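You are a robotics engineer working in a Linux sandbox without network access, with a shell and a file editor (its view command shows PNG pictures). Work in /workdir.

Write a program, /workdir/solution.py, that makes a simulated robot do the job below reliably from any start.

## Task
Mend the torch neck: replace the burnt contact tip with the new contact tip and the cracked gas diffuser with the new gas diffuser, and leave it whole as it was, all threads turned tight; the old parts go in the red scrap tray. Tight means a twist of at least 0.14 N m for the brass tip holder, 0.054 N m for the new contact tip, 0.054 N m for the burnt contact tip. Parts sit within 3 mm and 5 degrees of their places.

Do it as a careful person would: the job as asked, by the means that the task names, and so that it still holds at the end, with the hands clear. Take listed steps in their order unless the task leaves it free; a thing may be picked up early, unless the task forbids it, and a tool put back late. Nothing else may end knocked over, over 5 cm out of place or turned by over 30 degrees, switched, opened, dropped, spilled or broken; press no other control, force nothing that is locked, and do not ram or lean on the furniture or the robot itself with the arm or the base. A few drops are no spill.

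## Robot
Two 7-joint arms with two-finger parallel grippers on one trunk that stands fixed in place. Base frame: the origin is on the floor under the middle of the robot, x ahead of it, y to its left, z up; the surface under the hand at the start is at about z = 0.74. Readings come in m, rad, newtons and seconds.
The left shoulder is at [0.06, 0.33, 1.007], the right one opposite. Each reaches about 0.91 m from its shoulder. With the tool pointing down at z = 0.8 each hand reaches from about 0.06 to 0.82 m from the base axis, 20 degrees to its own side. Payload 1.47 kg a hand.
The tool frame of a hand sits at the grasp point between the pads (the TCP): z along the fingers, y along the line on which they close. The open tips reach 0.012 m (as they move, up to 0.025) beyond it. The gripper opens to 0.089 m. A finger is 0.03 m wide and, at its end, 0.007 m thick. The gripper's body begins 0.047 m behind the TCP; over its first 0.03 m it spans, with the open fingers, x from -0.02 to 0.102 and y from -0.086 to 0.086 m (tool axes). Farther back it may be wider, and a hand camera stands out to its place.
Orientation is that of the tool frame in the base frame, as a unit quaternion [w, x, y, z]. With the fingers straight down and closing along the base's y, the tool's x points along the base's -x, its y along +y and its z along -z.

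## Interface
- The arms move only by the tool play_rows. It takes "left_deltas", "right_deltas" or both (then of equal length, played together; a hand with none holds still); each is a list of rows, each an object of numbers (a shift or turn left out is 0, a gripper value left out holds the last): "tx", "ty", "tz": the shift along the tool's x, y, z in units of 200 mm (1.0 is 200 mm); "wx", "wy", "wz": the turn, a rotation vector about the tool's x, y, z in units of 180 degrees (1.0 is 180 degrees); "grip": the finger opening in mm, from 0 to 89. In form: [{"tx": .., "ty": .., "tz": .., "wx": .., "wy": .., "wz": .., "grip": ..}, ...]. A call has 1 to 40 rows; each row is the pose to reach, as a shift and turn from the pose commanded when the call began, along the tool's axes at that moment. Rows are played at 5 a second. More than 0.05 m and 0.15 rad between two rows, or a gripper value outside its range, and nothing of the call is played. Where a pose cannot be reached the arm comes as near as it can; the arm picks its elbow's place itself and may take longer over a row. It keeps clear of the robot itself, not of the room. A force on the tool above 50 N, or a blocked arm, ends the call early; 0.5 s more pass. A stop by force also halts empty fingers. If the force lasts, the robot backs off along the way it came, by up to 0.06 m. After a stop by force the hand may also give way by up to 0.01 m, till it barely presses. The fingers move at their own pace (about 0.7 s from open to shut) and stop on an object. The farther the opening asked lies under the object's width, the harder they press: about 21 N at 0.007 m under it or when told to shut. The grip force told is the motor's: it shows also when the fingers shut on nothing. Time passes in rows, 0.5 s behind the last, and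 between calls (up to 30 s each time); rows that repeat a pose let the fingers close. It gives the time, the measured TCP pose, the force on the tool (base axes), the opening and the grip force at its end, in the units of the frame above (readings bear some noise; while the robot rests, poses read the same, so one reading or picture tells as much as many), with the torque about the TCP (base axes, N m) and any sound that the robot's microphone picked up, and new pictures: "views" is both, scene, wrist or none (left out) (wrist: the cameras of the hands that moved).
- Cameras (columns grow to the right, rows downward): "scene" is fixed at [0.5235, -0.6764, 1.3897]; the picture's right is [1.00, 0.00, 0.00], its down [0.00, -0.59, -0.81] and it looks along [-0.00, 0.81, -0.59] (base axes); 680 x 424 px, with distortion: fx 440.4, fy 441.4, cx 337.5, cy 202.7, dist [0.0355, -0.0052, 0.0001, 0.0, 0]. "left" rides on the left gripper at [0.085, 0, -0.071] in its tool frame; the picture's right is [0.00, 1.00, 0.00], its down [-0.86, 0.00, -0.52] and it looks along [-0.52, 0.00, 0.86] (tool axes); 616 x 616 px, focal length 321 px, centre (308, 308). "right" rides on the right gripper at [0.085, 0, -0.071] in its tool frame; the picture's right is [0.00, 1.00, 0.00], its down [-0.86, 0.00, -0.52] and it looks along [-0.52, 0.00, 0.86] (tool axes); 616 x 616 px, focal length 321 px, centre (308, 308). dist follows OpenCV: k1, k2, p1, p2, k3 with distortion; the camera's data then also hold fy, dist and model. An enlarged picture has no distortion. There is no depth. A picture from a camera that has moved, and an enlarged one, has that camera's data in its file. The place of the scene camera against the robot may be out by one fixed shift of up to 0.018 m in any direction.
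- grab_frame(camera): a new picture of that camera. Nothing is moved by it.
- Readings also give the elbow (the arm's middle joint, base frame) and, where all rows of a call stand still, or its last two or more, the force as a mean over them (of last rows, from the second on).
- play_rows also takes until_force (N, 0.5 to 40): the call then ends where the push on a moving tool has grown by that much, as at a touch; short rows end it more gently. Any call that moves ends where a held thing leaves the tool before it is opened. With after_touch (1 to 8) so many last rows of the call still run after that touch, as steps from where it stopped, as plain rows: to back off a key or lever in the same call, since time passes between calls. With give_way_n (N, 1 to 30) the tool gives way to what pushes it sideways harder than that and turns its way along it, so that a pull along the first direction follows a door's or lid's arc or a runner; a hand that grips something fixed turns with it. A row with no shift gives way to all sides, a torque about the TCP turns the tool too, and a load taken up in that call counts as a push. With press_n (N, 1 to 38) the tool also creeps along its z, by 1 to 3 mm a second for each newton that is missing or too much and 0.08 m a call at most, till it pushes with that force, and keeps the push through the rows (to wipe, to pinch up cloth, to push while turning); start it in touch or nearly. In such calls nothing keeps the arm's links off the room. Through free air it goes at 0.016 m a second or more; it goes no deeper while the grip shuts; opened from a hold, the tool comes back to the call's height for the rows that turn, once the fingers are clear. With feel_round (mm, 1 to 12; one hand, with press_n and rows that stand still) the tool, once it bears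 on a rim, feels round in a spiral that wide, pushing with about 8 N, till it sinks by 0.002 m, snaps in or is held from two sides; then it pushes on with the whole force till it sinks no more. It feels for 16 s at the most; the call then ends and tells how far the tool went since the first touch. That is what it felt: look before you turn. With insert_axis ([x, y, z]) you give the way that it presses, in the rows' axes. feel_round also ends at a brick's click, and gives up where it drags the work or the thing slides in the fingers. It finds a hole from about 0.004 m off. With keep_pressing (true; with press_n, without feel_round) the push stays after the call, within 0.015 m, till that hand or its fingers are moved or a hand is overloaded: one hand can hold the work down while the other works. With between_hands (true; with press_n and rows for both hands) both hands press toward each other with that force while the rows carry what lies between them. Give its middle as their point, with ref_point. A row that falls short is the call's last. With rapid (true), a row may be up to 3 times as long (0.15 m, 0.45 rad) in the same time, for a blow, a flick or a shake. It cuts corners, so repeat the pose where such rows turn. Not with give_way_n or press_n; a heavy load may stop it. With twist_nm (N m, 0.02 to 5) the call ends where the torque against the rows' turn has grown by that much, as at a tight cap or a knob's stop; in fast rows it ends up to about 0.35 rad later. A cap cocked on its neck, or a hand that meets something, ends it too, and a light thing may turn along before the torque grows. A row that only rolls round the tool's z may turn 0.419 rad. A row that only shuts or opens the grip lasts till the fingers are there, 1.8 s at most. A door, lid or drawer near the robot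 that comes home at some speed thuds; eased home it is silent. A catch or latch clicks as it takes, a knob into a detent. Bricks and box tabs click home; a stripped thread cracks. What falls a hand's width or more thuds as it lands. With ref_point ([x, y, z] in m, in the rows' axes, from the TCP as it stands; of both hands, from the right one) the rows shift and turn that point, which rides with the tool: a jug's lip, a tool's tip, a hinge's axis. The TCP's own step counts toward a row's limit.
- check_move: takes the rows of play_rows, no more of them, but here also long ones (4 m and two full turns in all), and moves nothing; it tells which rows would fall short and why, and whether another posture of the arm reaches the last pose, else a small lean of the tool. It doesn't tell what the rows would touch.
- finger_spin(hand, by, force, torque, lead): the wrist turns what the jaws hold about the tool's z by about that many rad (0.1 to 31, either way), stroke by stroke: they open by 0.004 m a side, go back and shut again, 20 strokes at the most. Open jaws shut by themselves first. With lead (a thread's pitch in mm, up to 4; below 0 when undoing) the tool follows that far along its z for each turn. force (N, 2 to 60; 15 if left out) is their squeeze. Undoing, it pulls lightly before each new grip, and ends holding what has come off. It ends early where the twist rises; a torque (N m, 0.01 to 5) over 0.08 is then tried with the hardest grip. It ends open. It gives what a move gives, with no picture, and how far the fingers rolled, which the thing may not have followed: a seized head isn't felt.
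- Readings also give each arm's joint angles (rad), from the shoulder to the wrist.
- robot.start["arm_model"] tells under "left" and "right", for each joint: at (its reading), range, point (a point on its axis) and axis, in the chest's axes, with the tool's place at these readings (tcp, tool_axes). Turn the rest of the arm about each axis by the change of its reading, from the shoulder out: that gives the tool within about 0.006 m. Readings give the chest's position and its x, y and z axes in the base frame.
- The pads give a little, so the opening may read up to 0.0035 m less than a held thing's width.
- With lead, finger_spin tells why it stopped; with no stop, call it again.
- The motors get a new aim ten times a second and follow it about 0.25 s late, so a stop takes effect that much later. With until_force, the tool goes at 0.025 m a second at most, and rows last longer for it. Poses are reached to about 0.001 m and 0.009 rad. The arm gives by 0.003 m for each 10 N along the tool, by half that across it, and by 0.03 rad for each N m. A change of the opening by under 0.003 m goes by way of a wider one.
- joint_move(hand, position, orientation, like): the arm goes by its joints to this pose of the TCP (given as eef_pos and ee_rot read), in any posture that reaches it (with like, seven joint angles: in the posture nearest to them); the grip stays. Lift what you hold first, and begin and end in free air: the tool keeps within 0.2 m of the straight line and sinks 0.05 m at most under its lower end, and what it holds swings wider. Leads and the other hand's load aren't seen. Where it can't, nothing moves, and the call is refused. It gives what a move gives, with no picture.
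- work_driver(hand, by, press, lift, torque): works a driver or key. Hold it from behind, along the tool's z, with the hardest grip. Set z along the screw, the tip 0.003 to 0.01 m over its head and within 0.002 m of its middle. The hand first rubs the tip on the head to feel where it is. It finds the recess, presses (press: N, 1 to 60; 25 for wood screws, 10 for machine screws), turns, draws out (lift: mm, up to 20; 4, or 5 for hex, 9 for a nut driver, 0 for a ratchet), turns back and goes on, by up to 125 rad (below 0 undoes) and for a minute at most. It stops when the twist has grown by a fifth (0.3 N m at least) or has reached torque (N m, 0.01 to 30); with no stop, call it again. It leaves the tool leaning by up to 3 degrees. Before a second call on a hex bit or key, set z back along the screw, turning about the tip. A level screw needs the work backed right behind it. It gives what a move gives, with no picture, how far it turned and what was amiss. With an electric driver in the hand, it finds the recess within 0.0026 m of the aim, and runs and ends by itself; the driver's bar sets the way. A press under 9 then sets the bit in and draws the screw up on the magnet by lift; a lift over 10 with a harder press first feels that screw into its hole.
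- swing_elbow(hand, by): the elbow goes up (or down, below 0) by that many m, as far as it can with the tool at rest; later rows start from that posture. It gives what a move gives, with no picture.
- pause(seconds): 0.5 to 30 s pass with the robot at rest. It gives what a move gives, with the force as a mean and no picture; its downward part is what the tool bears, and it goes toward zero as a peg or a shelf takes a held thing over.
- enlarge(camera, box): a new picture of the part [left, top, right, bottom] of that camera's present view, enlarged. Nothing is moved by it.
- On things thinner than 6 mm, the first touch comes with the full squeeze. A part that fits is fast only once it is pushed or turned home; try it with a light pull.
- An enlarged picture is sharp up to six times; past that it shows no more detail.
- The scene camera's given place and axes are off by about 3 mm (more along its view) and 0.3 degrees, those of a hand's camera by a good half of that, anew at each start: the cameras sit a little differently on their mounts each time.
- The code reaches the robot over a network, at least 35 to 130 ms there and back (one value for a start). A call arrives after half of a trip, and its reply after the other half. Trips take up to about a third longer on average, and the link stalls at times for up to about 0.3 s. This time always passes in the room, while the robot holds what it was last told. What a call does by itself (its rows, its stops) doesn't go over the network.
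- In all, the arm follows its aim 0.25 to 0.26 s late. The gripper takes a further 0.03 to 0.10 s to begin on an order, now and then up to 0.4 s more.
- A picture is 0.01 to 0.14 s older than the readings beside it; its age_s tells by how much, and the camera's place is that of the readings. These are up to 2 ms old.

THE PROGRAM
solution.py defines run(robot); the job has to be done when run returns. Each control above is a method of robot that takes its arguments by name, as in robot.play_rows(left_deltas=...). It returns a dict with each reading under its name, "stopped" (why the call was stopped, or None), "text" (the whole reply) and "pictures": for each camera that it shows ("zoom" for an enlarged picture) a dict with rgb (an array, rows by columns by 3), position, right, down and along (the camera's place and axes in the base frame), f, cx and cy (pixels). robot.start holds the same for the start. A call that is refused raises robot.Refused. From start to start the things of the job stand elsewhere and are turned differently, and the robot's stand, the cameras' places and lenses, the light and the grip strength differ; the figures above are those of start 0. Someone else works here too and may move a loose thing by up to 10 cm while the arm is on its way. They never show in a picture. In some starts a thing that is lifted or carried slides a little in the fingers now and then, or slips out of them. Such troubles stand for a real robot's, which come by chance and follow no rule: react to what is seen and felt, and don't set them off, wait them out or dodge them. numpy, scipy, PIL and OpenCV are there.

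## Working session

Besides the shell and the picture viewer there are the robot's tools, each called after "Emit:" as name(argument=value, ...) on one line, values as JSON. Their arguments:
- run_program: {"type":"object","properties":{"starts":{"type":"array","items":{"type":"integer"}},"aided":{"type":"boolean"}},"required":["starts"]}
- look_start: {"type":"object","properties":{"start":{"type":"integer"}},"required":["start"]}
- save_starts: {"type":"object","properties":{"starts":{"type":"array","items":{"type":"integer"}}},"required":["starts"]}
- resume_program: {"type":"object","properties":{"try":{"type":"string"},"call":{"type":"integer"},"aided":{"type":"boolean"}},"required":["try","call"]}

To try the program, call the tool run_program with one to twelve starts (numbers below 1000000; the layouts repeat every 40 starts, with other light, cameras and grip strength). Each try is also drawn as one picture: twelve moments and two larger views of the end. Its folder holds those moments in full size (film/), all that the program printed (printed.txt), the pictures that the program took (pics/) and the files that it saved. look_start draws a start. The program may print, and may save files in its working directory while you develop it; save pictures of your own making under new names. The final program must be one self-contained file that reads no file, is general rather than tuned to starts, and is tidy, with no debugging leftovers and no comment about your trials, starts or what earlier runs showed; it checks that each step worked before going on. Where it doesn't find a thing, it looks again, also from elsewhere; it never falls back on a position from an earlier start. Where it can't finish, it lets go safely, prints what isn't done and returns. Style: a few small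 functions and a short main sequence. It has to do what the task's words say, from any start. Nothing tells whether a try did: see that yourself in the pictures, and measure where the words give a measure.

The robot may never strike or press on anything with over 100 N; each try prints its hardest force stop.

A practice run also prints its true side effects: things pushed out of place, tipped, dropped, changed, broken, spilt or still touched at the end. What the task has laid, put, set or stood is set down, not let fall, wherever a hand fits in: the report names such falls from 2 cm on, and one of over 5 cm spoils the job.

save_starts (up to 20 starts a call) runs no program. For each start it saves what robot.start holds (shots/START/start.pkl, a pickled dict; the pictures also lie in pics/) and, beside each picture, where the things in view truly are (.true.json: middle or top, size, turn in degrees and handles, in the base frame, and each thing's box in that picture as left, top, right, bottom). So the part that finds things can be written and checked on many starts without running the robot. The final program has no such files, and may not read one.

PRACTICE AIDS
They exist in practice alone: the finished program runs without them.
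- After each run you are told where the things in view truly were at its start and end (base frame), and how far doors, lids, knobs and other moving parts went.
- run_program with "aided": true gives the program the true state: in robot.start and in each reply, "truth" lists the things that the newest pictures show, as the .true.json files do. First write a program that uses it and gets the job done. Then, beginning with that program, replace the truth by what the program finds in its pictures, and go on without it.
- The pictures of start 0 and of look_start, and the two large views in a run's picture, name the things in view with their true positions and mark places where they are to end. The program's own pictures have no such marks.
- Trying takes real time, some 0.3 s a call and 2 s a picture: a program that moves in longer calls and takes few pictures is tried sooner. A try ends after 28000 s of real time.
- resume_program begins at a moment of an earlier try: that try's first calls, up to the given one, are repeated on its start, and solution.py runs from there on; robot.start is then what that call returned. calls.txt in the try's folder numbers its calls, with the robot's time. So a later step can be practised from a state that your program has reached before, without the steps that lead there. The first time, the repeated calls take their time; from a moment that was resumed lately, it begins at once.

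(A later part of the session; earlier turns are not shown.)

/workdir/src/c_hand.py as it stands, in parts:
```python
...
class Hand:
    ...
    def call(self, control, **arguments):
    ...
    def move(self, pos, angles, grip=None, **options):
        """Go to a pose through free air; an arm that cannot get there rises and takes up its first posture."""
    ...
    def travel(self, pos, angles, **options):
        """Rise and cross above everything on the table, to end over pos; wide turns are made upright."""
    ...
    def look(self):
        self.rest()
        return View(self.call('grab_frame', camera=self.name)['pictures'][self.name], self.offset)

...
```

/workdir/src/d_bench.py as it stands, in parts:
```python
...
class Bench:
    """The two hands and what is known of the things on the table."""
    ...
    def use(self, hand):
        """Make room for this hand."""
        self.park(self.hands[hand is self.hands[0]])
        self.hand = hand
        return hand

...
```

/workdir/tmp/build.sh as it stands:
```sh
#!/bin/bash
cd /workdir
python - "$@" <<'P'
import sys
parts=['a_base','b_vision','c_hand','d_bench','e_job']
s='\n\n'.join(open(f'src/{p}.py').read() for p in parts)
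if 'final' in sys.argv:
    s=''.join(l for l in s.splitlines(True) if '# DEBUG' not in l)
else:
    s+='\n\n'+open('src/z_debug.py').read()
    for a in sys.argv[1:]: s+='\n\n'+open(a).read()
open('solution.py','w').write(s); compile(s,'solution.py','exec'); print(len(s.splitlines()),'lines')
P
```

Emit:
run_program(starts=[5,7,12,19,30,34], aided=true)

```text
start 5: the program ran to its end; ended at 1014 s after 617 calls; force stops 0; side effects: none; picture: runs/020_start5/film.png
truly, at the start (base frame, m): new gas diffuser middle [0.454, -0.087, 0.749], turned 94.0 degrees; new contact tip middle [0.603, 0.241, 0.756], turned 54.0 degrees; copper nozzle middle [0.595, 0.0, 0.879], turned -90.0 degrees; burnt contact tip middle [0.595, 0.0, 0.904], turned -90.0 degrees; neck scrap tray top [0.617, -0.186, 0.744], turned -95.0 degrees
truly, at the end (base frame, m): brown insulator middle [0.595, 0.0, 0.86], turned -90.0 degrees; new gas diffuser middle [0.595, 0.0, 0.883], turned 167.0 degrees; brass tip holder middle [0.595, 0.0, 0.879], turned -105.0 degrees; new contact tip middle [0.595, 0.0, 0.904], turned -19.0 degrees; copper nozzle middle [0.596, 0.0, 0.879], turned -75.0 degrees; cracked gas diffuser middle [0.615, -0.208, 0.753], turned -167.0 degrees
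t 1013.9 calls 617
72 RETRY remove_nozzle: the nozzle slipped out of the fingers
335 RETRY fit_diffuser: the fingers missed the new gas diffuser
402 RETRY fit_tip: the new contact tip slipped out of the fingers
429 SLID s=0.69 new contact tip by [-2.5  0.2  1.7] -10.6 deg
810 RETRY fit_nozzle: the nozzle does not sit well in the fingers
822 RETRY fit_nozzle: the nozzle slipped out of the fingers
904 RETRY fit_nozzle: the nozzle slipped out of the fingers

start 7: the program ran to its end; ended at 574 s after 251 calls; force stops 0; side effects: none; picture: runs/020_start7/film.png
truly, at the start (base frame, m): new gas diffuser middle [0.61, 0.248, 0.749], turned -107.0 degrees; new contact tip middle [0.68, 0.284, 0.756], turned -168.0 degrees; copper nozzle middle [0.595, 0.1, 0.879], turned -90.0 degrees; burnt contact tip middle [0.595, 0.1, 0.904], turned -90.0 degrees; neck scrap tray top [0.516, -0.032, 0.744], turned -88.0 degrees
truly, at the end (base frame, m): brown insulator middle [0.595, 0.1, 0.86], turned -90.0 degrees; new gas diffuser middle [0.595, 0.1, 0.883], turned 82.0 degrees; brass tip holder middle [0.595, 0.1, 0.879], turned -103.0 degrees; new contact tip middle [0.595, 0.1, 0.904], turned -171.0 degrees; copper nozzle middle [0.595, 0.101, 0.879], turned -91.0 degrees; burnt contact tip middle [0.516, -0.007, 0.76], turned -112.0 degrees; cracked gas diffuser middle [0.516, -0.055, 0.753], turned -21.0 degrees; neck scrap tray top [0.516, -0.032, 0.744], turned -88.0 degrees
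t 574.0 calls 251
62 SLID s=0.82 nozzle by [-1.1  0.9  3.3] -0.4 deg

start 12: the program ran to its end; ended at 614 s after 303 calls; force stops 0; side effects: none; picture: runs/020_start12/film.png
truly, at the start (base frame, m): new gas diffuser middle [0.377, 0.105, 0.749], turned 59.0 degrees; new contact tip middle [0.461, -0.098, 0.756], turned -145.0 degrees; copper nozzle middle [0.545, -0.1, 0.879], turned -90.0 degrees; burnt contact tip middle [0.545, -0.1, 0.904], turned -90.0 degrees; neck scrap tray top [0.465, -0.217, 0.744], turned -58.0 degrees; red scrap tray middle [0.465, -0.217, 0.752], turned -58.0 degrees
truly, at the end (base frame, m): new gas diffuser middle [0.545, -0.1, 0.883], turned 84.0 degrees; new contact tip middle [0.545, -0.1, 0.904], turned -131.0 degrees; copper nozzle middle [0.546, -0.099, 0.879], turned -80.0 degrees; burnt contact tip middle [0.453, -0.196, 0.76], turned -127.0 degrees; cracked gas diffuser middle [0.476, -0.236, 0.753], turned -129.0 degrees; neck scrap tray top [0.465, -0.216, 0.744], turned -58.0 degrees; red scrap tray middle [0.465, -0.216, 0.752], turned -58.0 degrees
t 614.0 calls 303
543 RETRY fit_nozzle: the nozzle slipped out of the fingers

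start 19: the program ran to its end; ended at 683 s after 342 calls; force stops 0; side effects: none; picture: runs/020_start19/film.png
truly, at the start (base frame, m): new gas diffuser middle [0.618, 0.125, 0.749], turned 51.0 degrees; new contact tip middle [0.697, 0.056, 0.756], turned -42.0 degrees; copper nozzle middle [0.595, -0.1, 0.879], turned -90.0 degrees; burnt contact tip middle [0.595, -0.1, 0.904], turned -90.0 degrees; neck scrap tray top [0.496, -0.204, 0.744], turned -109.0 degrees
truly, at the end (base frame, m): new contact tip middle [0.595, -0.1, 0.904], turned -10.0 degrees; copper nozzle middle [0.595, -0.1, 0.879], turned -90.0 degrees; burnt contact tip middle [0.504, -0.181, 0.76], turned -174.0 degrees; cracked gas diffuser middle [0.488, -0.225, 0.753], turned -173.0 degrees; neck scrap tray top [0.496, -0.204, 0.744], turned -109.0 degrees; red scrap tray middle [0.496, -0.204, 0.752], turned -109.0 degrees
t 683.3 calls 342

start 30: the program ran to its end; ended at 641 s after 287 calls; force stops 0; side effects: none; picture: runs/020_start30/film.png
truly, at the start (base frame, m): new gas diffuser middle [0.696, 0.12, 0.749], turned 27.0 degrees; new contact tip middle [0.603, 0.098, 0.756], turned 39.0 degrees; copper nozzle middle [0.595, 0.0, 0.879], turned -90.0 degrees; burnt contact tip middle [0.595, 0.0, 0.904], turned -90.0 degrees; neck scrap tray top [0.498, -0.093, 0.744], turned -82.0 degrees
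truly, at the end (base frame, m): brown insulator middle [0.595, 0.0, 0.86], turned -90.0 degrees; new gas diffuser middle [0.595, 0.001, 0.883], turned 24.0 degrees; brass tip holder middle [0.595, 0.0, 0.879], turned -105.0 degrees; new contact tip middle [0.595, 0.0, 0.904], turned -73.0 degrees; copper nozzle middle [0.595, 0.001, 0.879], turned -99.0 degrees; burnt contact tip middle [0.495, -0.067, 0.76], turned -177.0 degrees; cracked gas diffuser middle [0.501, -0.115, 0.753], turned -152.0 degrees; neck scrap tray top [0.498, -0.093, 0.744], turned -82.0 degrees
t 640.5 calls 287
62 SLID s=0.82 nozzle by [ 0.5  0.9 13.8] 1.0 deg

start 34: the program ran to its end; ended at 595 s after 268 calls; force stops 0; side effects: none; picture: runs/020_start34/film.png
truly, at the start (base frame, m): new gas diffuser middle [0.619, 0.341, 0.749], turned -155.0 degrees; new contact tip middle [0.666, 0.104, 0.756], turned -34.0 degrees; copper nozzle middle [0.595, 0.0, 0.879], turned -90.0 degrees; burnt contact tip middle [0.595, 0.0, 0.904], turned -90.0 degrees; neck scrap tray top [0.48, -0.11, 0.744], turned 111.0 degrees; red scrap tray middle [0.48, -0.11, 0.752], turned 111.0 degrees
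truly, at the end (base frame, m): brown insulator middle [0.595, 0.0, 0.86], turned -90.0 degrees; new gas diffuser middle [0.595, 0.0, 0.883], turned 160.0 degrees; brass tip holder middle [0.595, 0.0, 0.879], turned -104.0 degrees; new contact tip middle [0.595, 0.0, 0.904], turned -39.0 degrees; copper nozzle middle [0.595, 0.0, 0.879], turned -91.0 degrees; burnt contact tip middle [0.473, -0.091, 0.76], turned -164.0 degrees; cracked gas diffuser middle [0.488, -0.13, 0.753], turned -151.0 degrees; neck scrap tray top [0.48, -0.11, 0.744], turned 111.0 degrees
t 594.7 calls 268
348 SLID s=0.59 new gas diffuser by [-0.4  1.1 -0.5] -0.2 deg
```

View /workdir/runs/020_start5/film.png

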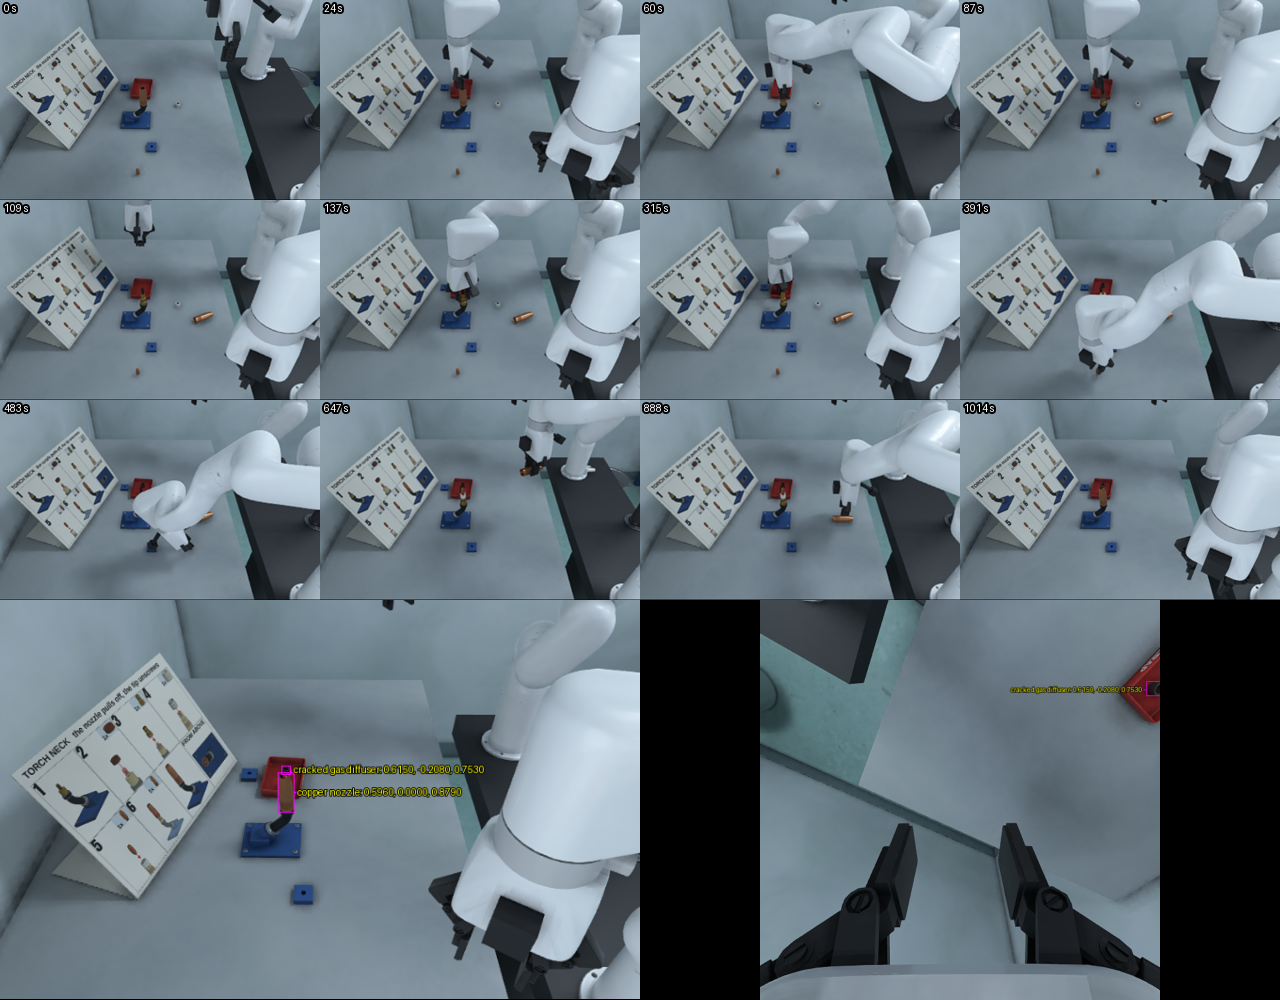

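```bash
cd /workdir && grep -v "^\[.*\]       \.\|colour\|   tray" runs/020_start5/log.txt | awk -F']' '{t=substr($1,2)+0; if (t>600) print}' | cut -c1-190 | head -90
```

```text
[ 628.7]    see#310 on torch new contact tip l s=0.77 [ 0.5951 -0.0005  0.9034] ax [0. 0. 1.] TRUE [0.595, 0.0, 0.904] tilt 0
[ 628.7]    height new contact tip -0.7 True
[ 628.7] == putting the nozzle back
[ 633.0]    see#315 examine nozzle l s=0.70 [ 0.3521 -0.0116  0.7534] ax [-0.9  -0.44  0.  ] TRUE [0.352, -0.012, 0.754] tilt 90
[ 633.0] pick nozzle left [ 0.3525 -0.0115  0.7665] [26.  0.]
[ 636.7]    see#318 examine nozzle l s=0.68 [ 0.3522 -0.0128  0.7534] ax [-0.9  -0.44  0.  ] TRUE [0.352, -0.012, 0.754] tilt 90
[ 647.6]    see#326 inspect nozzle l s=0.78 same=True tool [ 1.  -0.8 14.6] ax [1.    0.    0.001] exp [ 0.9  0.  14.2] TRUE [ 0.7  0.3 14.3] tilt 90
[ 650.2]    see#329 inspect nozzle l s=0.75 same=True tool [ 0.4 -0.7 14.4] ax [1.    0.002 0.001] exp [ 0.9  0.  14.2] TRUE [ 0.7 -0.2 14.4] tilt 90
[ 650.2] put nozzle left [ 0.3558 -0.0008  0.7677] [0. 0.]
[ 659.2]    touched at -0.1 mm, force [ 0.  -0.6  0.6]
[ 665.3]    see#340 examine nozzle l s=0.71 [0.3562 0.0004 0.7533] ax [-1.  0.  0.] TRUE [0.356, 0.001, 0.753] tilt 90
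[ 665.3] pick nozzle left [0.3566 0.0004 0.7665] [-0.  0.]
[ 669.1]    see#343 examine nozzle l s=0.68 [ 0.356  -0.0004  0.7533] ax [-1.  0.  0.] TRUE [0.356, 0.001, 0.753] tilt 90
[ 678.5]    see#351 inspect nozzle l s=0.74 same=True tool [ 0.2 -1.  12.9] ax [ 1.    -0.     0.001] exp [ 0.3  0.  12.8] TRUE [ 0.2 -0.4 12.3] tilt 90
[ 678.5]    see#352 inspect nozzle l s=0.74 same=True tool [ 0.1 -1.1 12.8] ax [ 1.    -0.     0.001] exp [ 0.3  0.  12.8] TRUE [ 0.2 -0.4 12.3] tilt 90
[ 678.5] put nozzle left [ 0.3552 -0.0008  0.7662] [ 0. -0.]
[ 688.2]    touched at -0.0 mm, force [0.4 0.7 0.2]
[ 694.3]    see#363 examine nozzle l s=0.69 [0.3552 0.0005 0.7533] ax [-1.  0. -0.] TRUE [0.355, 0.001, 0.753] tilt 90
[ 694.3] pick nozzle left [0.3556 0.0005 0.7665] [-0.  0.]
[ 698.0]    see#366 examine nozzle l s=0.68 [ 0.3549 -0.0002  0.7533] ax [-1.    0.01 -0.  ] TRUE [0.355, 0.001, 0.753] tilt 90
[ 707.9]    see#374 inspect nozzle l s=0.75 same=True tool [ 0.1 -0.9 14. ] ax [1.    0.    0.002] exp [ 0.5 -0.  13.5] TRUE [-0.1 -0.1 13.2] tilt 90
[ 707.9]    see#375 inspect nozzle l s=0.74 same=True tool [ 0.1 -0.9 13.8] ax [1.    0.    0.001] exp [ 0.5 -0.  13.5] TRUE [-0.1 -0.1 13.2] tilt 90
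[ 707.9] put nozzle left [ 0.3554 -0.0008  0.7669] [ 0. -0.]
[ 717.3]    touched at -0.1 mm, force [-0.5 -0.2 -1.5]
[ 724.7]    see#387 examine nozzle l s=0.69 [ 0.3547 -0.0005  0.7533] ax [-1.  0. -0.] TRUE [0.355, -0.001, 0.753] tilt 90
[ 724.7] pick nozzle left [ 0.3551 -0.0005  0.7665] [-0.  0.]
[ 728.5]    see#390 examine nozzle l s=0.69 [ 0.3541 -0.0014  0.7534] ax [-1.  0. -0.] TRUE [0.355, -0.001, 0.753] tilt 90
[ 738.0]    see#398 inspect nozzle l s=0.74 same=True tool [-0.1 -1.1 13.7] ax [ 1.    -0.    -0.006] exp [ 0.1 -0.  13.4] TRUE [-0.7  0.3 13.5] tilt 90
[ 738.0]    see#399 inspect nozzle l s=0.73 same=True tool [-0.  -1.1 13.7] ax [ 1.     0.    -0.006] exp [ 0.1 -0.  13.4] TRUE [-0.7  0.3 13.5] tilt 90
[ 738.0] put nozzle left [ 0.3548 -0.0008  0.7669] [0. 0.]
[ 747.2]    touched at -0.3 mm, force [ 0.7  0.1 -0.6]
[ 753.3]    see#410 examine nozzle l s=0.70 [ 0.3551 -0.0004  0.7533] ax [-1.  0.  0.] TRUE [0.355, 0.0, 0.753] tilt 90
[ 753.3] pick nozzle left [ 0.3555 -0.0004  0.7665] [-0.  0.]
[ 757.0]    see#413 examine nozzle l s=0.68 [ 0.3546 -0.0011  0.7533] ax [-1.  0.  0.] TRUE [0.355, 0.0, 0.753] tilt 90
[ 766.3]    see#421 inspect nozzle l s=0.75 same=True tool [ 0.6 -1.1 13. ] ax [ 1.    -0.     0.004] exp [ 0.8 -0.  12.8] TRUE [ 0.7  0.1 12.4] tilt 90
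[ 766.3]    see#422 inspect nozzle l s=0.75 same=True tool [ 0.7 -1.1 13. ] ax [ 1.    -0.     0.003] exp [ 0.8 -0.  12.8] TRUE [ 0.7  0.1 12.4] tilt 90
[ 766.3] put nozzle left [ 0.3557 -0.0008  0.7663] [ 0. -0.]
[ 775.7]    touched at 0.0 mm, force [0.  0.7 0.2]
[ 781.8]    see#433 examine nozzle l s=0.70 [ 0.355  -0.001   0.7533] ax [-1.  0. -0.] TRUE [0.355, -0.001, 0.753] tilt 90
[ 781.8] pick nozzle left [ 0.3554 -0.001   0.7665] [-0.  0.]
[ 785.5]    see#436 examine nozzle l s=0.69 [ 0.3545 -0.0017  0.7533] ax [-1.  0. -0.] TRUE [0.355, -0.001, 0.753] tilt 90
[ 795.9]    see#444 inspect nozzle l s=0.75 same=True tool [ 0.1 -1.2 13.7] ax [1.    0.    0.003] exp [ 0.4 -0.  13.5] TRUE [ 0.  -0.1 13.8] tilt 90
[ 795.9]    see#445 inspect nozzle l s=0.75 same=True tool [ 0.1 -1.2 13.7] ax [ 1.    -0.     0.004] exp [ 0.4 -0.  13.5] TRUE [ 0.  -0.1 13.8] tilt 90
[ 795.9] put nozzle left [ 0.3553 -0.0008  0.7669] [ 0. -0.]
[ 804.8]    touched at -0.1 mm, force [-0.1  0.4  0.1]
[ 809.8] RETRY fit_nozzle: the nozzle does not sit well in the fingers
[ 811.6]    see#457 examine nozzle l s=0.70 [ 0.3545 -0.0013  0.7533] ax [-1.  0. -0.] TRUE [0.354, -0.001, 0.753] tilt 90
[ 811.6] pick nozzle left [ 0.3549 -0.0013  0.7665] [-0.  0.]
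[ 815.3]    see#460 examine nozzle l s=0.69 [ 0.3539 -0.0024  0.7533] ax [-1.  0. -0.] TRUE [0.354, -0.001, 0.753] tilt 90
[ 822.5] RETRY fit_nozzle: the nozzle slipped out of the fingers
[ 822.5]    see#468 examine nozzle l s=0.19 [ 0.3384 -0.0004  0.7805] ax [ 0.  0. -1.] TRUE [0.354, -0.001, 0.754] tilt 90
[ 828.2]    see#473 examine nozzle l s=0.68 [ 0.3537 -0.0003  0.7534] ax [-1.    0.01  0.  ] TRUE [0.354, -0.001, 0.754] tilt 90
[ 832.0]    see#477 examine nozzle l s=0.71 [ 0.3538 -0.0014  0.7534] ax [-1.    0.01  0.  ] TRUE [0.354, -0.001, 0.754] tilt 90
[ 832.0] pick nozzle left [ 0.3542 -0.0014  0.7665] [-1.  0.]
[ 835.7]    see#480 examine nozzle l s=0.69 [ 0.3533 -0.0022  0.7535] ax [-1.    0.01  0.  ] TRUE [0.354, -0.001, 0.754] tilt 90
[ 845.4]    see#488 inspect nozzle l s=0.74 same=True tool [-0.1 -0.9 13.6] ax [1. 0. 0.] exp [ 0.3 -0.  13.4] TRUE [ 0.1  0.3 13.6] tilt 90
[ 845.4]    see#489 inspect nozzle l s=0.74 same=True tool [-0.  -0.9 13.5] ax [ 1. -0. -0.] exp [ 0.3 -0.  13.4] TRUE [ 0.1  0.3 13.6] tilt 90
[ 845.4] put nozzle left [ 0.3552 -0.0008  0.7668] [0. 0.]
[ 854.2]    touched at -0.1 mm, force [-0.3 -0.4  0.6]
[ 861.8]    see#501 examine nozzle l s=0.70 [0.3555 0.0002 0.7533] ax [-1.  0. -0.] TRUE [0.356, 0.0, 0.754] tilt 90
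[ 861.8] pick nozzle left [0.3559 0.0002 0.7665] [-0.  0.]
[ 866.3]    see#505 examine nozzle l s=0.68 [ 0.3553 -0.0006  0.7534] ax [-1.  0. -0.] TRUE [0.356, 0.0, 0.754] tilt 90
[ 875.9]    see#513 inspect nozzle l s=0.74 same=True tool [ 0.9 -0.9 12.5] ax [ 1.    -0.    -0.004] exp [ 0.8 -0.  12.3] TRUE [ 0.8 -0.5 12.2] tilt 90
[ 875.9]    see#514 inspect nozzle l s=0.74 same=True tool [ 0.8 -0.9 12.5] ax [ 1.     0.    -0.004] exp [ 0.8 -0.  12.3] TRUE [ 0.8 -0.5 12.2] tilt 90
[ 875.9] put nozzle left [ 0.3555 -0.0008  0.7658] [0. 0.]
[ 884.5]    touched at 0.1 mm, force [-0.1 -1.3 -1.1]
[ 890.7]    see#525 examine nozzle l s=0.70 [ 0.3561 -0.0027  0.7533] ax [-1.  0. -0.] TRUE [0.356, -0.003, 0.754] tilt 90
[ 890.7] pick nozzle left [ 0.3565 -0.0027  0.7665] [-0.  0.]
[ 894.3]    see#528 examine nozzle l s=0.69 [ 0.3556 -0.0035  0.7534] ax [-1.  0. -0.] TRUE [0.356, -0.003, 0.754] tilt 90
[ 903.6] RETRY fit_nozzle: the nozzle slipped out of the fingers
[ 903.6]    see#537 examine nozzle l s=0.68 [0.4042 0.0446 0.7534] ax [-0.99 -0.11  0.  ] TRUE [0.404, 0.045, 0.754] tilt 90
[ 917.5]    see#547 examine nozzle l s=0.68 [0.4042 0.0448 0.7534] ax [-0.99 -0.1   0.  ] TRUE [0.404, 0.045, 0.754] tilt 90
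[ 917.5] pick nozzle left [0.3973 0.044  0.7675] [186. -58.]
[ 921.5]    see#550 examine nozzle l s=0.76 [0.4043 0.0443 0.7536] ax [-0.99 -0.11  0.  ] TRUE [0.404, 0.045, 0.754] tilt 90
[ 931.3]    see#558 inspect nozzle l s=0.79 same=True tool [-8.4  0.8 13.8] ax [-0.534  0.002 -0.846] exp [-7.9  0.  13.2] TRUE [-8.9  0.2 13.7] tilt 90
[ 935.8]    see#561 inspect nozzle l s=0.77 same=True tool [-9.6  0.9 13.3] ax [-0.527  0.001 -0.85 ] exp [-7.9  0.  13.2] TRUE [-8.6  0.2 13.2] tilt 0
[ 938.9]    see#565 inspect nozzle l s=0.77 same=True tool [-9.4  0.8 13.3] ax [-0.529 -0.001 -0.849] exp [-7.9  0.  13.2] TRUE [-9.2 -0.  13.2] tilt 0
[ 941.3]    see#569 inspect nozzle l s=0.77 same=True tool [-9.4  1.1 13.2] ax [-0.529 -0.    -0.849] exp [-7.9  0.  13.2] TRUE [-9.6 -0.  13.1] tilt 1
[ 941.3] put nozzle left [ 0.4617 -0.0127  0.7875] [120.  32.]
[ 951.5]    touched at -0.2 mm, force [-0.2  0.2  0.2]
[ 959.4]    see#582 examine nozzle l s=0.66 [ 0.4551 -0.0008  0.7805] ax [-0.  0.  1.] TRUE [0.456, 0.0, 0.78] tilt 0
[ 959.4] pick nozzle left [ 0.4551 -0.0008  0.791 ] [120.   0.]
[ 962.6]    see#585 examine nozzle l s=0.66 [ 0.4556 -0.001   0.7804] ax [-0.  0.  1.] TRUE [0.456, 0.0, 0.78] tilt 0
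[ 973.0]    see#593 inspect nozzle l s=0.84 same=True tool [ 0.4  0.3 10. ] ax [ 0.008 -0.    -1.   ] exp [ 0.3  0.  10.1] TRUE [0.2 0.  9.9] tilt 0
[ 977.9]    see#596 inspect nozzle l s=0.82 same=True tool [-0.1 -1.3  9.8] ax [ 0.01 -0.   -1.  ] exp [ 0.3  0.  10.1] TRUE [-0.6 -0.6 10.4] tilt 1
[ 997.5]    insert nozzle: in by [ 0.1189 -0.339  66.5819] force [-1.1  0.2 -1.2]
[1006.2]    pushed to -0.4 force [-4.5  4.1 18. ]
[1009.5]    see#615 on torch nozzle l s=0.40 [ 0.5949 -0.0006  0.8795] ax [0. 0. 1.] TRUE [0.596, 0.0, 0.879] tilt 2
[1009.5]    height nozzle 0.4 True
```

```bash
cd /workdir && cat > tmp/x3.py <<'P'
def run(robot):
    bench = Bench(robot)
    hand = bench.use(bench.hands[0])
    hand.travel(np.array([0.55, -0.03, 1.05]), (0, 0))
    hand.move(np.array([0.66, -0.03, 1.02]), (0, 38))
    v = hand.look()
    cv2.imwrite('leaf0.png', v.rgb[:, :, ::-1])
    for i, box in enumerate(([0, 0, 308, 308], [308, 0, 616, 308], [100, 0, 516, 416])):
        cv2.imwrite(f'leaf{i+1}.png', hand.call('enlarge', camera='right', box=box)['pictures']['zoom']['rgb'][:, :, ::-1])
P
ls runs/*/ | grep -i leaf | head; ls tmp | head -80
```

```text
a.png
ba.py
ba2.py
build.sh
c1.py
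c2.py
cams.py
e2.py
e3.py
e4.py
e5.py
e6.py
e7.py
e8.py
e9.py
geo.py
hs0.png
hs20.png
ld.py
lib.py
log.txt
m1.png
mont.py
mounts.pkl
o1.py
o2.py
o3.py
o4.py
o5.py
off.py
s.jpg
sheet.py
sheet0.png
sheet12.png
sheet24.png
sheet36.png
v1.py
v2.py
v3.py
x1.py
x2.py
x3.py
```

```bash
cd /workdir && python - <<'P'
import cv2,glob
ims=[]
for s in (0,3):
    for h in ('right','left'):
        f=glob.glob(f'shots/{s}/pics/*_{h}.png')[0]; ims.append(cv2.imread(f))
import numpy as np
f=sorted(glob.glob('runs/020_start7/pics/*_right.png')+glob.glob('runs/020_start7/pics/*_left.png'))
print(f[:6])
cv2.imwrite('tmp/a.png',cv2.resize(cv2.rotate(cv2.imread(f[2]),cv2.ROTATE_180),None,fx=1.6,fy=1.6))
P
tmp/build.sh tmp/x3.py
```

```text
['runs/020_start7/pics/000_left.png', 'runs/020_start7/pics/000_right.png', 'runs/020_start7/pics/004_right.png', 'runs/020_start7/pics/054_left.png', 'runs/020_start7/pics/065_left.png', 'runs/020_start7/pics/089_left.png']
1155 lines
```

Emit:
run_program(starts=[7], aided=true)

```text
start 7: the program ran to its end; ended at 8 s after 8 calls; force stops 0; side effects: none; picture: runs/021_start7/film.png
truly, at the start (base frame, m): new gas diffuser middle [0.61, 0.248, 0.749], turned -107.0 degrees; new contact tip middle [0.68, 0.284, 0.756], turned -168.0 degrees; copper nozzle middle [0.595, 0.1, 0.879], turned -90.0 degrees; burnt contact tip middle [0.595, 0.1, 0.904], turned -90.0 degrees; neck scrap tray top [0.516, -0.032, 0.744], turned -88.0 degrees
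truly, at the end (base frame, m): new gas diffuser middle [0.61, 0.248, 0.749], turned -107.0 degrees; new contact tip middle [0.68, 0.284, 0.756], turned -168.0 degrees; copper nozzle middle [0.595, 0.1, 0.879], turned -90.0 degrees; burnt contact tip middle [0.595, 0.1, 0.904], turned -90.0 degrees; neck scrap tray top [0.516, -0.032, 0.744], turned -88.0 degrees; leaflet middle [0.858, 0.083, 0.873], turned -81.0 degrees; red scrap tray middle [0.516, -0.032, 0.752], turned -88.0 degrees
```

```bash
cd /workdir && tmp/build.sh && python - <<'P'
import cv2
im=cv2.imread('runs/021_start7/leaf0.png')
cv2.imwrite('tmp/a.png',cv2.resize(cv2.rotate(im,cv2.ROTATE_180),None,fx=1.8,fy=1.8,interpolation=cv2.INTER_CUBIC))
P
```

```text
1144 lines
```

View /workdir/tmp/a.png

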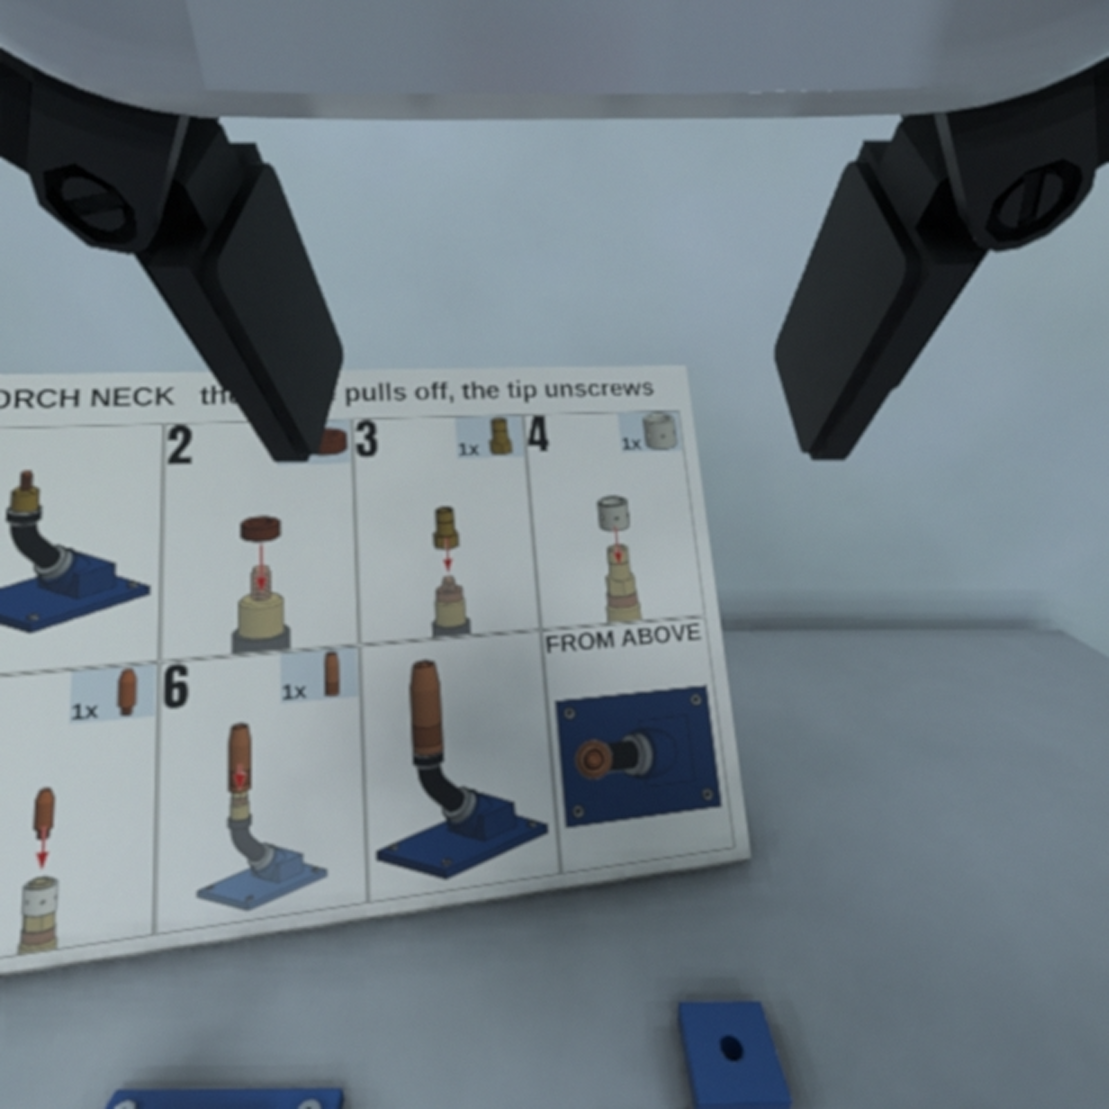

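```bash
cd /workdir && sed 's/ j\[[^]]*\]//' runs/020_start5/log.txt | grep -v "colour\|   tray" | awk -F']' '{t=substr($1,2)+0; if ((t>322&&t<340)||(t>393&&t<403)||(t>815&&t<823)) print}' | cut -c1-200; echo; sed 's/ j\[[^]]*\]//' runs/020_start12/log.txt | grep -v "colour\|   tray" | awk -F']' '{t=substr($1,2)+0; if ((t>532&&t<550)) print}' | cut -c1-200; grep -h "on torch cracked\|on torch burnt" runs/020*/log.txt | cut -c1-70
```

```text
[ 324.1]       .147 r play_r 5 {'grip': np.float64(34.0)} p[ 0.4529 -0.0899  0.9985] a[-75.   0.] w33.4/0.1 F[ 0.2 -0.2 -1.5] Tz0.03 
[ 325.1]       .148 r pause 0  p[ 0.453  -0.0898  0.9986] a[-75.   0.] w33.4/0.0 F[0.3 0.1 0.4] Tz-0.02 
[ 325.1]    see#150 examine new gas diffuser r s=0.81 [ 0.4531 -0.0869  0.7491] ax [0. 0. 1.] TRUE [0.454, -0.087, 0.749] tilt 0
[ 325.1] pick new gas diffuser right [ 0.4531 -0.0869  0.769 ] [-75.   0.]
[ 326.4]       .151 r play_r 1 {'grip': np.float64(34.0)} p[ 0.4528 -0.0867  1.0001] a[-75.   0.] w33.4/0.0 F[-0.3  0.   0.8] Tz0.0 
[ 328.7]       .152 r play_r 9  p[ 0.4531 -0.0871  0.798 ] a[-75.  -0.] w33.4/0.1 F[ 0.3  0.5 -0.2] Tz0.0 
[ 329.8]       .153 r pause 0  p[ 0.4532 -0.0876  0.7986] a[-75.  -0.] w33.4/0.1 F[0.1 0.2 0. ] Tz0.04 
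[ 329.8]    see#154 examine new gas diffuser r s=0.72 [ 0.4541 -0.0872  0.7491] ax [0. 0. 1.] TRUE [0.454, -0.087, 0.749] tilt 0
[ 330.8]       .155 r play_r 1  p[ 0.4548 -0.0863  0.7893] a[-75.  -0.] w33.4/0.1 F[-0.5 -0.6  0.2] Tz-0.03 
[ 332.1]       .156 r play_r 4 {'until_force': 3} p[ 0.4545 -0.0863  0.7718] a[-75.  -0.] w33.4/0.1 F[0.7 0.1 0.5] Tz-0.01 
[ 332.9]       .157 r play_r 1  p[ 0.4537 -0.0873  0.7693] a[-75.  -0.] w33.4/0.2 F[ 0.1 -0.2  0.7] Tz-0.01 
[ 334.1]       .158 r play_r 1 {'grip': 0} p[ 0.4544 -0.0872  0.7691] a[-75.    0.1] w0.1/20.8 F[-0.3 -0.3  0. ] Tz0.01 
[ 335.0]       .159 r play_r 1 {'grip': np.float64(34.0)} p[ 0.4543 -0.0872  0.7691] a[-75.    0.1] w33.9/0.1 F[-0.3  0.  -0.4] Tz0.0 
[ 335.0] RETRY fit_diffuser: the fingers missed the new gas diffuser
[ 337.6]       .160 r play_r 10  p[ 0.4546 -0.0885  1.0001] a[-75.    0.1] w33.9/0.0 F[-0.3  0.5 -0.4] Tz0.0 
[ 338.6]       .161 r pause 0  p[ 0.4545 -0.0885  1.0006] a[-75.    0.1] w33.9/0.0 F[-0.5  0.3  0.3] Tz-0.01 
[ 338.6]    see#163 examine new gas diffuser r s=0.00 [ 0.4545 -0.0874  0.7491] ax [0. 0. 1.] TRUE [0.374, -0.084, 0.749] tilt 0
[ 338.6]    see#164 examine new gas diffuser r s=0.81 [ 0.3724 -0.0842  0.7491] ax [0. 0. 1.] TRUE [0.374, -0.084, 0.749] tilt 0
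[ 393.9]       .209 l play_r 1 {'grip': 0} p[0.6032 0.2405 0.7757] a[59.6 -0.2] w12.3/24.9 F[-0.3 -0.3  0.1] Tz-0.03 
[ 395.2]       .210 l play_r 4  p[0.6031 0.2405 0.8069] a[59.6 -0.2] w12.3/25.4 F[ 0.1  0.  -1.3] Tz0.01 
[ 397.4]       .211 l play_r 8  p[0.6027 0.2394 0.9991] a[59.6 -0.2] w12.3/24.5 F[ 0.1 -0.1 -0.5] Tz0.01 
[ 398.5]       .212 l pause 0  p[0.6028 0.2395 0.9993] a[59.6 -0.2] w12.3/25.1 F[ 0.1 -0.1 -0.5] Tz0.0 
[ 398.5]    see#213 inspect new contact tip l s=0.82 same=True tool [-0.2 -0.5 19.4] ax [ 0.011  0.    -1.   ] exp [-0.1  0.  19.4] TRUE [-0.6  0.3 19.3] tilt 0
[ 400.6]       .214 l play_r 7  p[0.5961 0.0383 0.9979] a[21.2 -0.5] w0.0/20.4 F[ 0.1 -2.6 -1.2] Tz0.0 !! ['heard: thud', 'stopped in row 7 (left hand): the held thing left the tool; the commanded pos
[ 401.7]       .215 l pause 0  p[0.5975 0.0421 0.9993] a[21.7 -0.2] w0.0/20.3 F[-0.1  0.  -0.1] Tz-0.03 
[ 401.7] RETRY fit_tip: the new contact tip slipped out of the fingers
[ 402.6]       .216 l play_r 2  p[ 0.5945 -0.0007  0.9999] a[13.1  0.1] w0.0/20.0 F[-0.7  0.2 -0.6] Tz0.01 
[ 815.3]       .459 l pause 0  p[ 0.3548 -0.0019  0.8089] a[-0.1  0.3] w40.9/0.1 F[-0.1  0.1  0.4] Tz-0.02 
[ 815.3]    see#460 examine nozzle l s=0.69 [ 0.3539 -0.0024  0.7533] ax [-1.  0. -0.] TRUE [0.354, -0.001, 0.753] tilt 90
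[ 816.4]       .461 l play_r 1  p[ 0.3542 -0.0017  0.7991] a[-0.1 -0.3] w40.9/0.0 F[-0.7  0.2  0. ] Tz0.0 
[ 818.1]       .462 l play_r 6 {'until_force': 3} p[ 0.3552 -0.0024  0.7698] a[-0.1 -0.2] w40.9/0.1 F[-0.1  1.   0.7] Tz0.0 
[ 818.9]       .463 l play_r 1  p[ 0.3543 -0.0019  0.7659] a[-0.   0.3] w40.9/0.1 F[-0.2 -0.1 -0.4] Tz0.0 
[ 820.1]       .464 l play_r 1 {'grip': 0} p[ 0.3542 -0.002   0.7659] a[-0.1  0.3] w26.6/24.8 F[-0.3 -0.3  1. ] Tz-0.02 
[ 821.4]       .465 l play_r 4  p[ 0.3539 -0.0012  0.7962] a[-0.   0.3] w0.0/16.7 F[-0.2 -0.7 -0.4] Tz-0.01 
[ 822.5]       .466 l pause 0  p[ 0.3539 -0.0013  0.7961] a[-0.1  0.3] w0.0/16.7 F[ 0.4 -0.1 -0.2] Tz0.01 
[ 822.5] RETRY fit_nozzle: the nozzle slipped out of the fingers
[ 822.5]    see#468 examine nozzle l s=0.19 [ 0.3384 -0.0004  0.7805] ax [ 0.  0. -1.] TRUE [0.354, -0.001, 0.754] tilt 90

[ 533.0]       .241 r play_r 1  p[ 0.366  -0.0221  0.8525] a[-15.1  -0. ] w40.8/0.0 F[-0.5  0.1 -0.6] Tz-0.03 
[ 536.0]       .242 r play_r 12 {'until_force': 3} p[ 0.3662 -0.0216  0.7948] a[-15.1   0. ] w40.8/0.0 F[-0.3 -0.4 -0.9] Tz0.0 
[ 536.8]       .243 r play_r 1  p[ 0.3662 -0.0221  0.791 ] a[-14.7   0.1] w40.8/0.1 F[-0.5  0.9  0. ] Tz0.01 
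[ 538.0]       .244 r play_r 1 {'grip': 0} p[ 0.3662 -0.0226  0.7907] a[-14.7   0.1] w26.7/28.0 F[ 0.   0.2 -0.2] Tz0.02 
[ 539.5]       .245 r play_r 4  p[ 0.3653 -0.023   0.819 ] a[-14.7   0.1] w26.7/27.6 F[-0.2 -0.4 -1.8] Tz0.02 
[ 542.0]       .246 r play_r 8  p[ 0.3648 -0.025   1.0062] a[-14.7   0.1] w0.1/18.4 F[-0.1  0.1 -0.3] Tz0.02 !! ['heard: thud', 'stopped in row 8 (right hand): the held thing left the tool; the comman
[ 543.2]       .247 r pause 0  p[ 0.3649 -0.0249  1.0062] a[-14.7   0.1] w0.1/18.5 F[-0.3  0.5 -0.2] Tz0.0 
[ 543.2] RETRY fit_nozzle: the nozzle slipped out of the fingers
[ 543.2]    see#249 examine nozzle r s=0.62 [ 0.3639 -0.0242  0.7804] ax [0. 0. 1.] TRUE [0.363, -0.023, 0.78] tilt 0
[ 545.0]       .250 r play_r 1 {'grip': np.float64(40.9)} p[ 0.3629 -0.0235  1.0001] a[-15.3   0.1] w40.7/0.1 F[ 0.7  0.1 -0.3] Tz0.0 
[ 546.1]       .251 r pause 0  p[ 0.3629 -0.0235  1.0001] a[-15.3   0.1] w40.7/0.1 F[-0.3  0.3 -0.1] Tz0.06 
[ 546.1]    see#253 examine nozzle r s=0.61 [ 0.3639 -0.0242  0.7804] ax [0. 0. 1.] TRUE [0.363, -0.023, 0.78] tilt 0
[ 546.1] pick nozzle right [ 0.3639 -0.0242  0.791 ] [-15.   0.]
[ 548.4]       .254 r play_r 6  p[ 0.3628 -0.0248  0.8634] a[-14.8   0. ] w40.7/0.0 F[ 0.5 -0.6  1. ] Tz-0.04 
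[ 549.2]       .255 r play_r 1  p[ 0.3652 -0.0253  0.8595] a[-14.8   0. ] w40.7/0.1 F[-0.4 -0.7  0. ] Tz-0.03 
[  97.8]    see#71 on torch cracked gas diffuser r s=0.50 [ 0.5452 -0.
[ 182.2]    see#124 on torch burnt contact tip r s=0.72 [ 0.5452 -0.1 
[  96.3]    see#72 on torch cracked gas diffuser r s=0.51 [ 0.595  -0.
[ 181.3]    see#123 on torch burnt contact tip r s=0.75 [ 0.5952 -0.09
[  91.2]    see#62 on torch cracked gas diffuser r s=0.50 [0.5951 0.00
[ 164.7]    see#101 on torch burnt contact tip r s=0.71 [0.5949 0.0006
[  91.1]    see#61 on torch cracked gas diffuser r s=0.50 [0.5951 0.00
[ 178.9]    see#116 on torch burnt contact tip r s=0.72 [ 0.595  -0.00
[  86.6]    see#61 on torch cracked gas diffuser r s=0.51 [0.5951 0.00
[ 168.3]    see#109 on torch burnt contact tip r s=0.74 [0.5953 0.0003
[  86.0]    see#58 on torch cracked gas diffuser l s=0.53 [0.5951 0.10
[ 161.2]    see#99 on torch burnt contact tip l s=0.71 [0.5951 0.1014 
```

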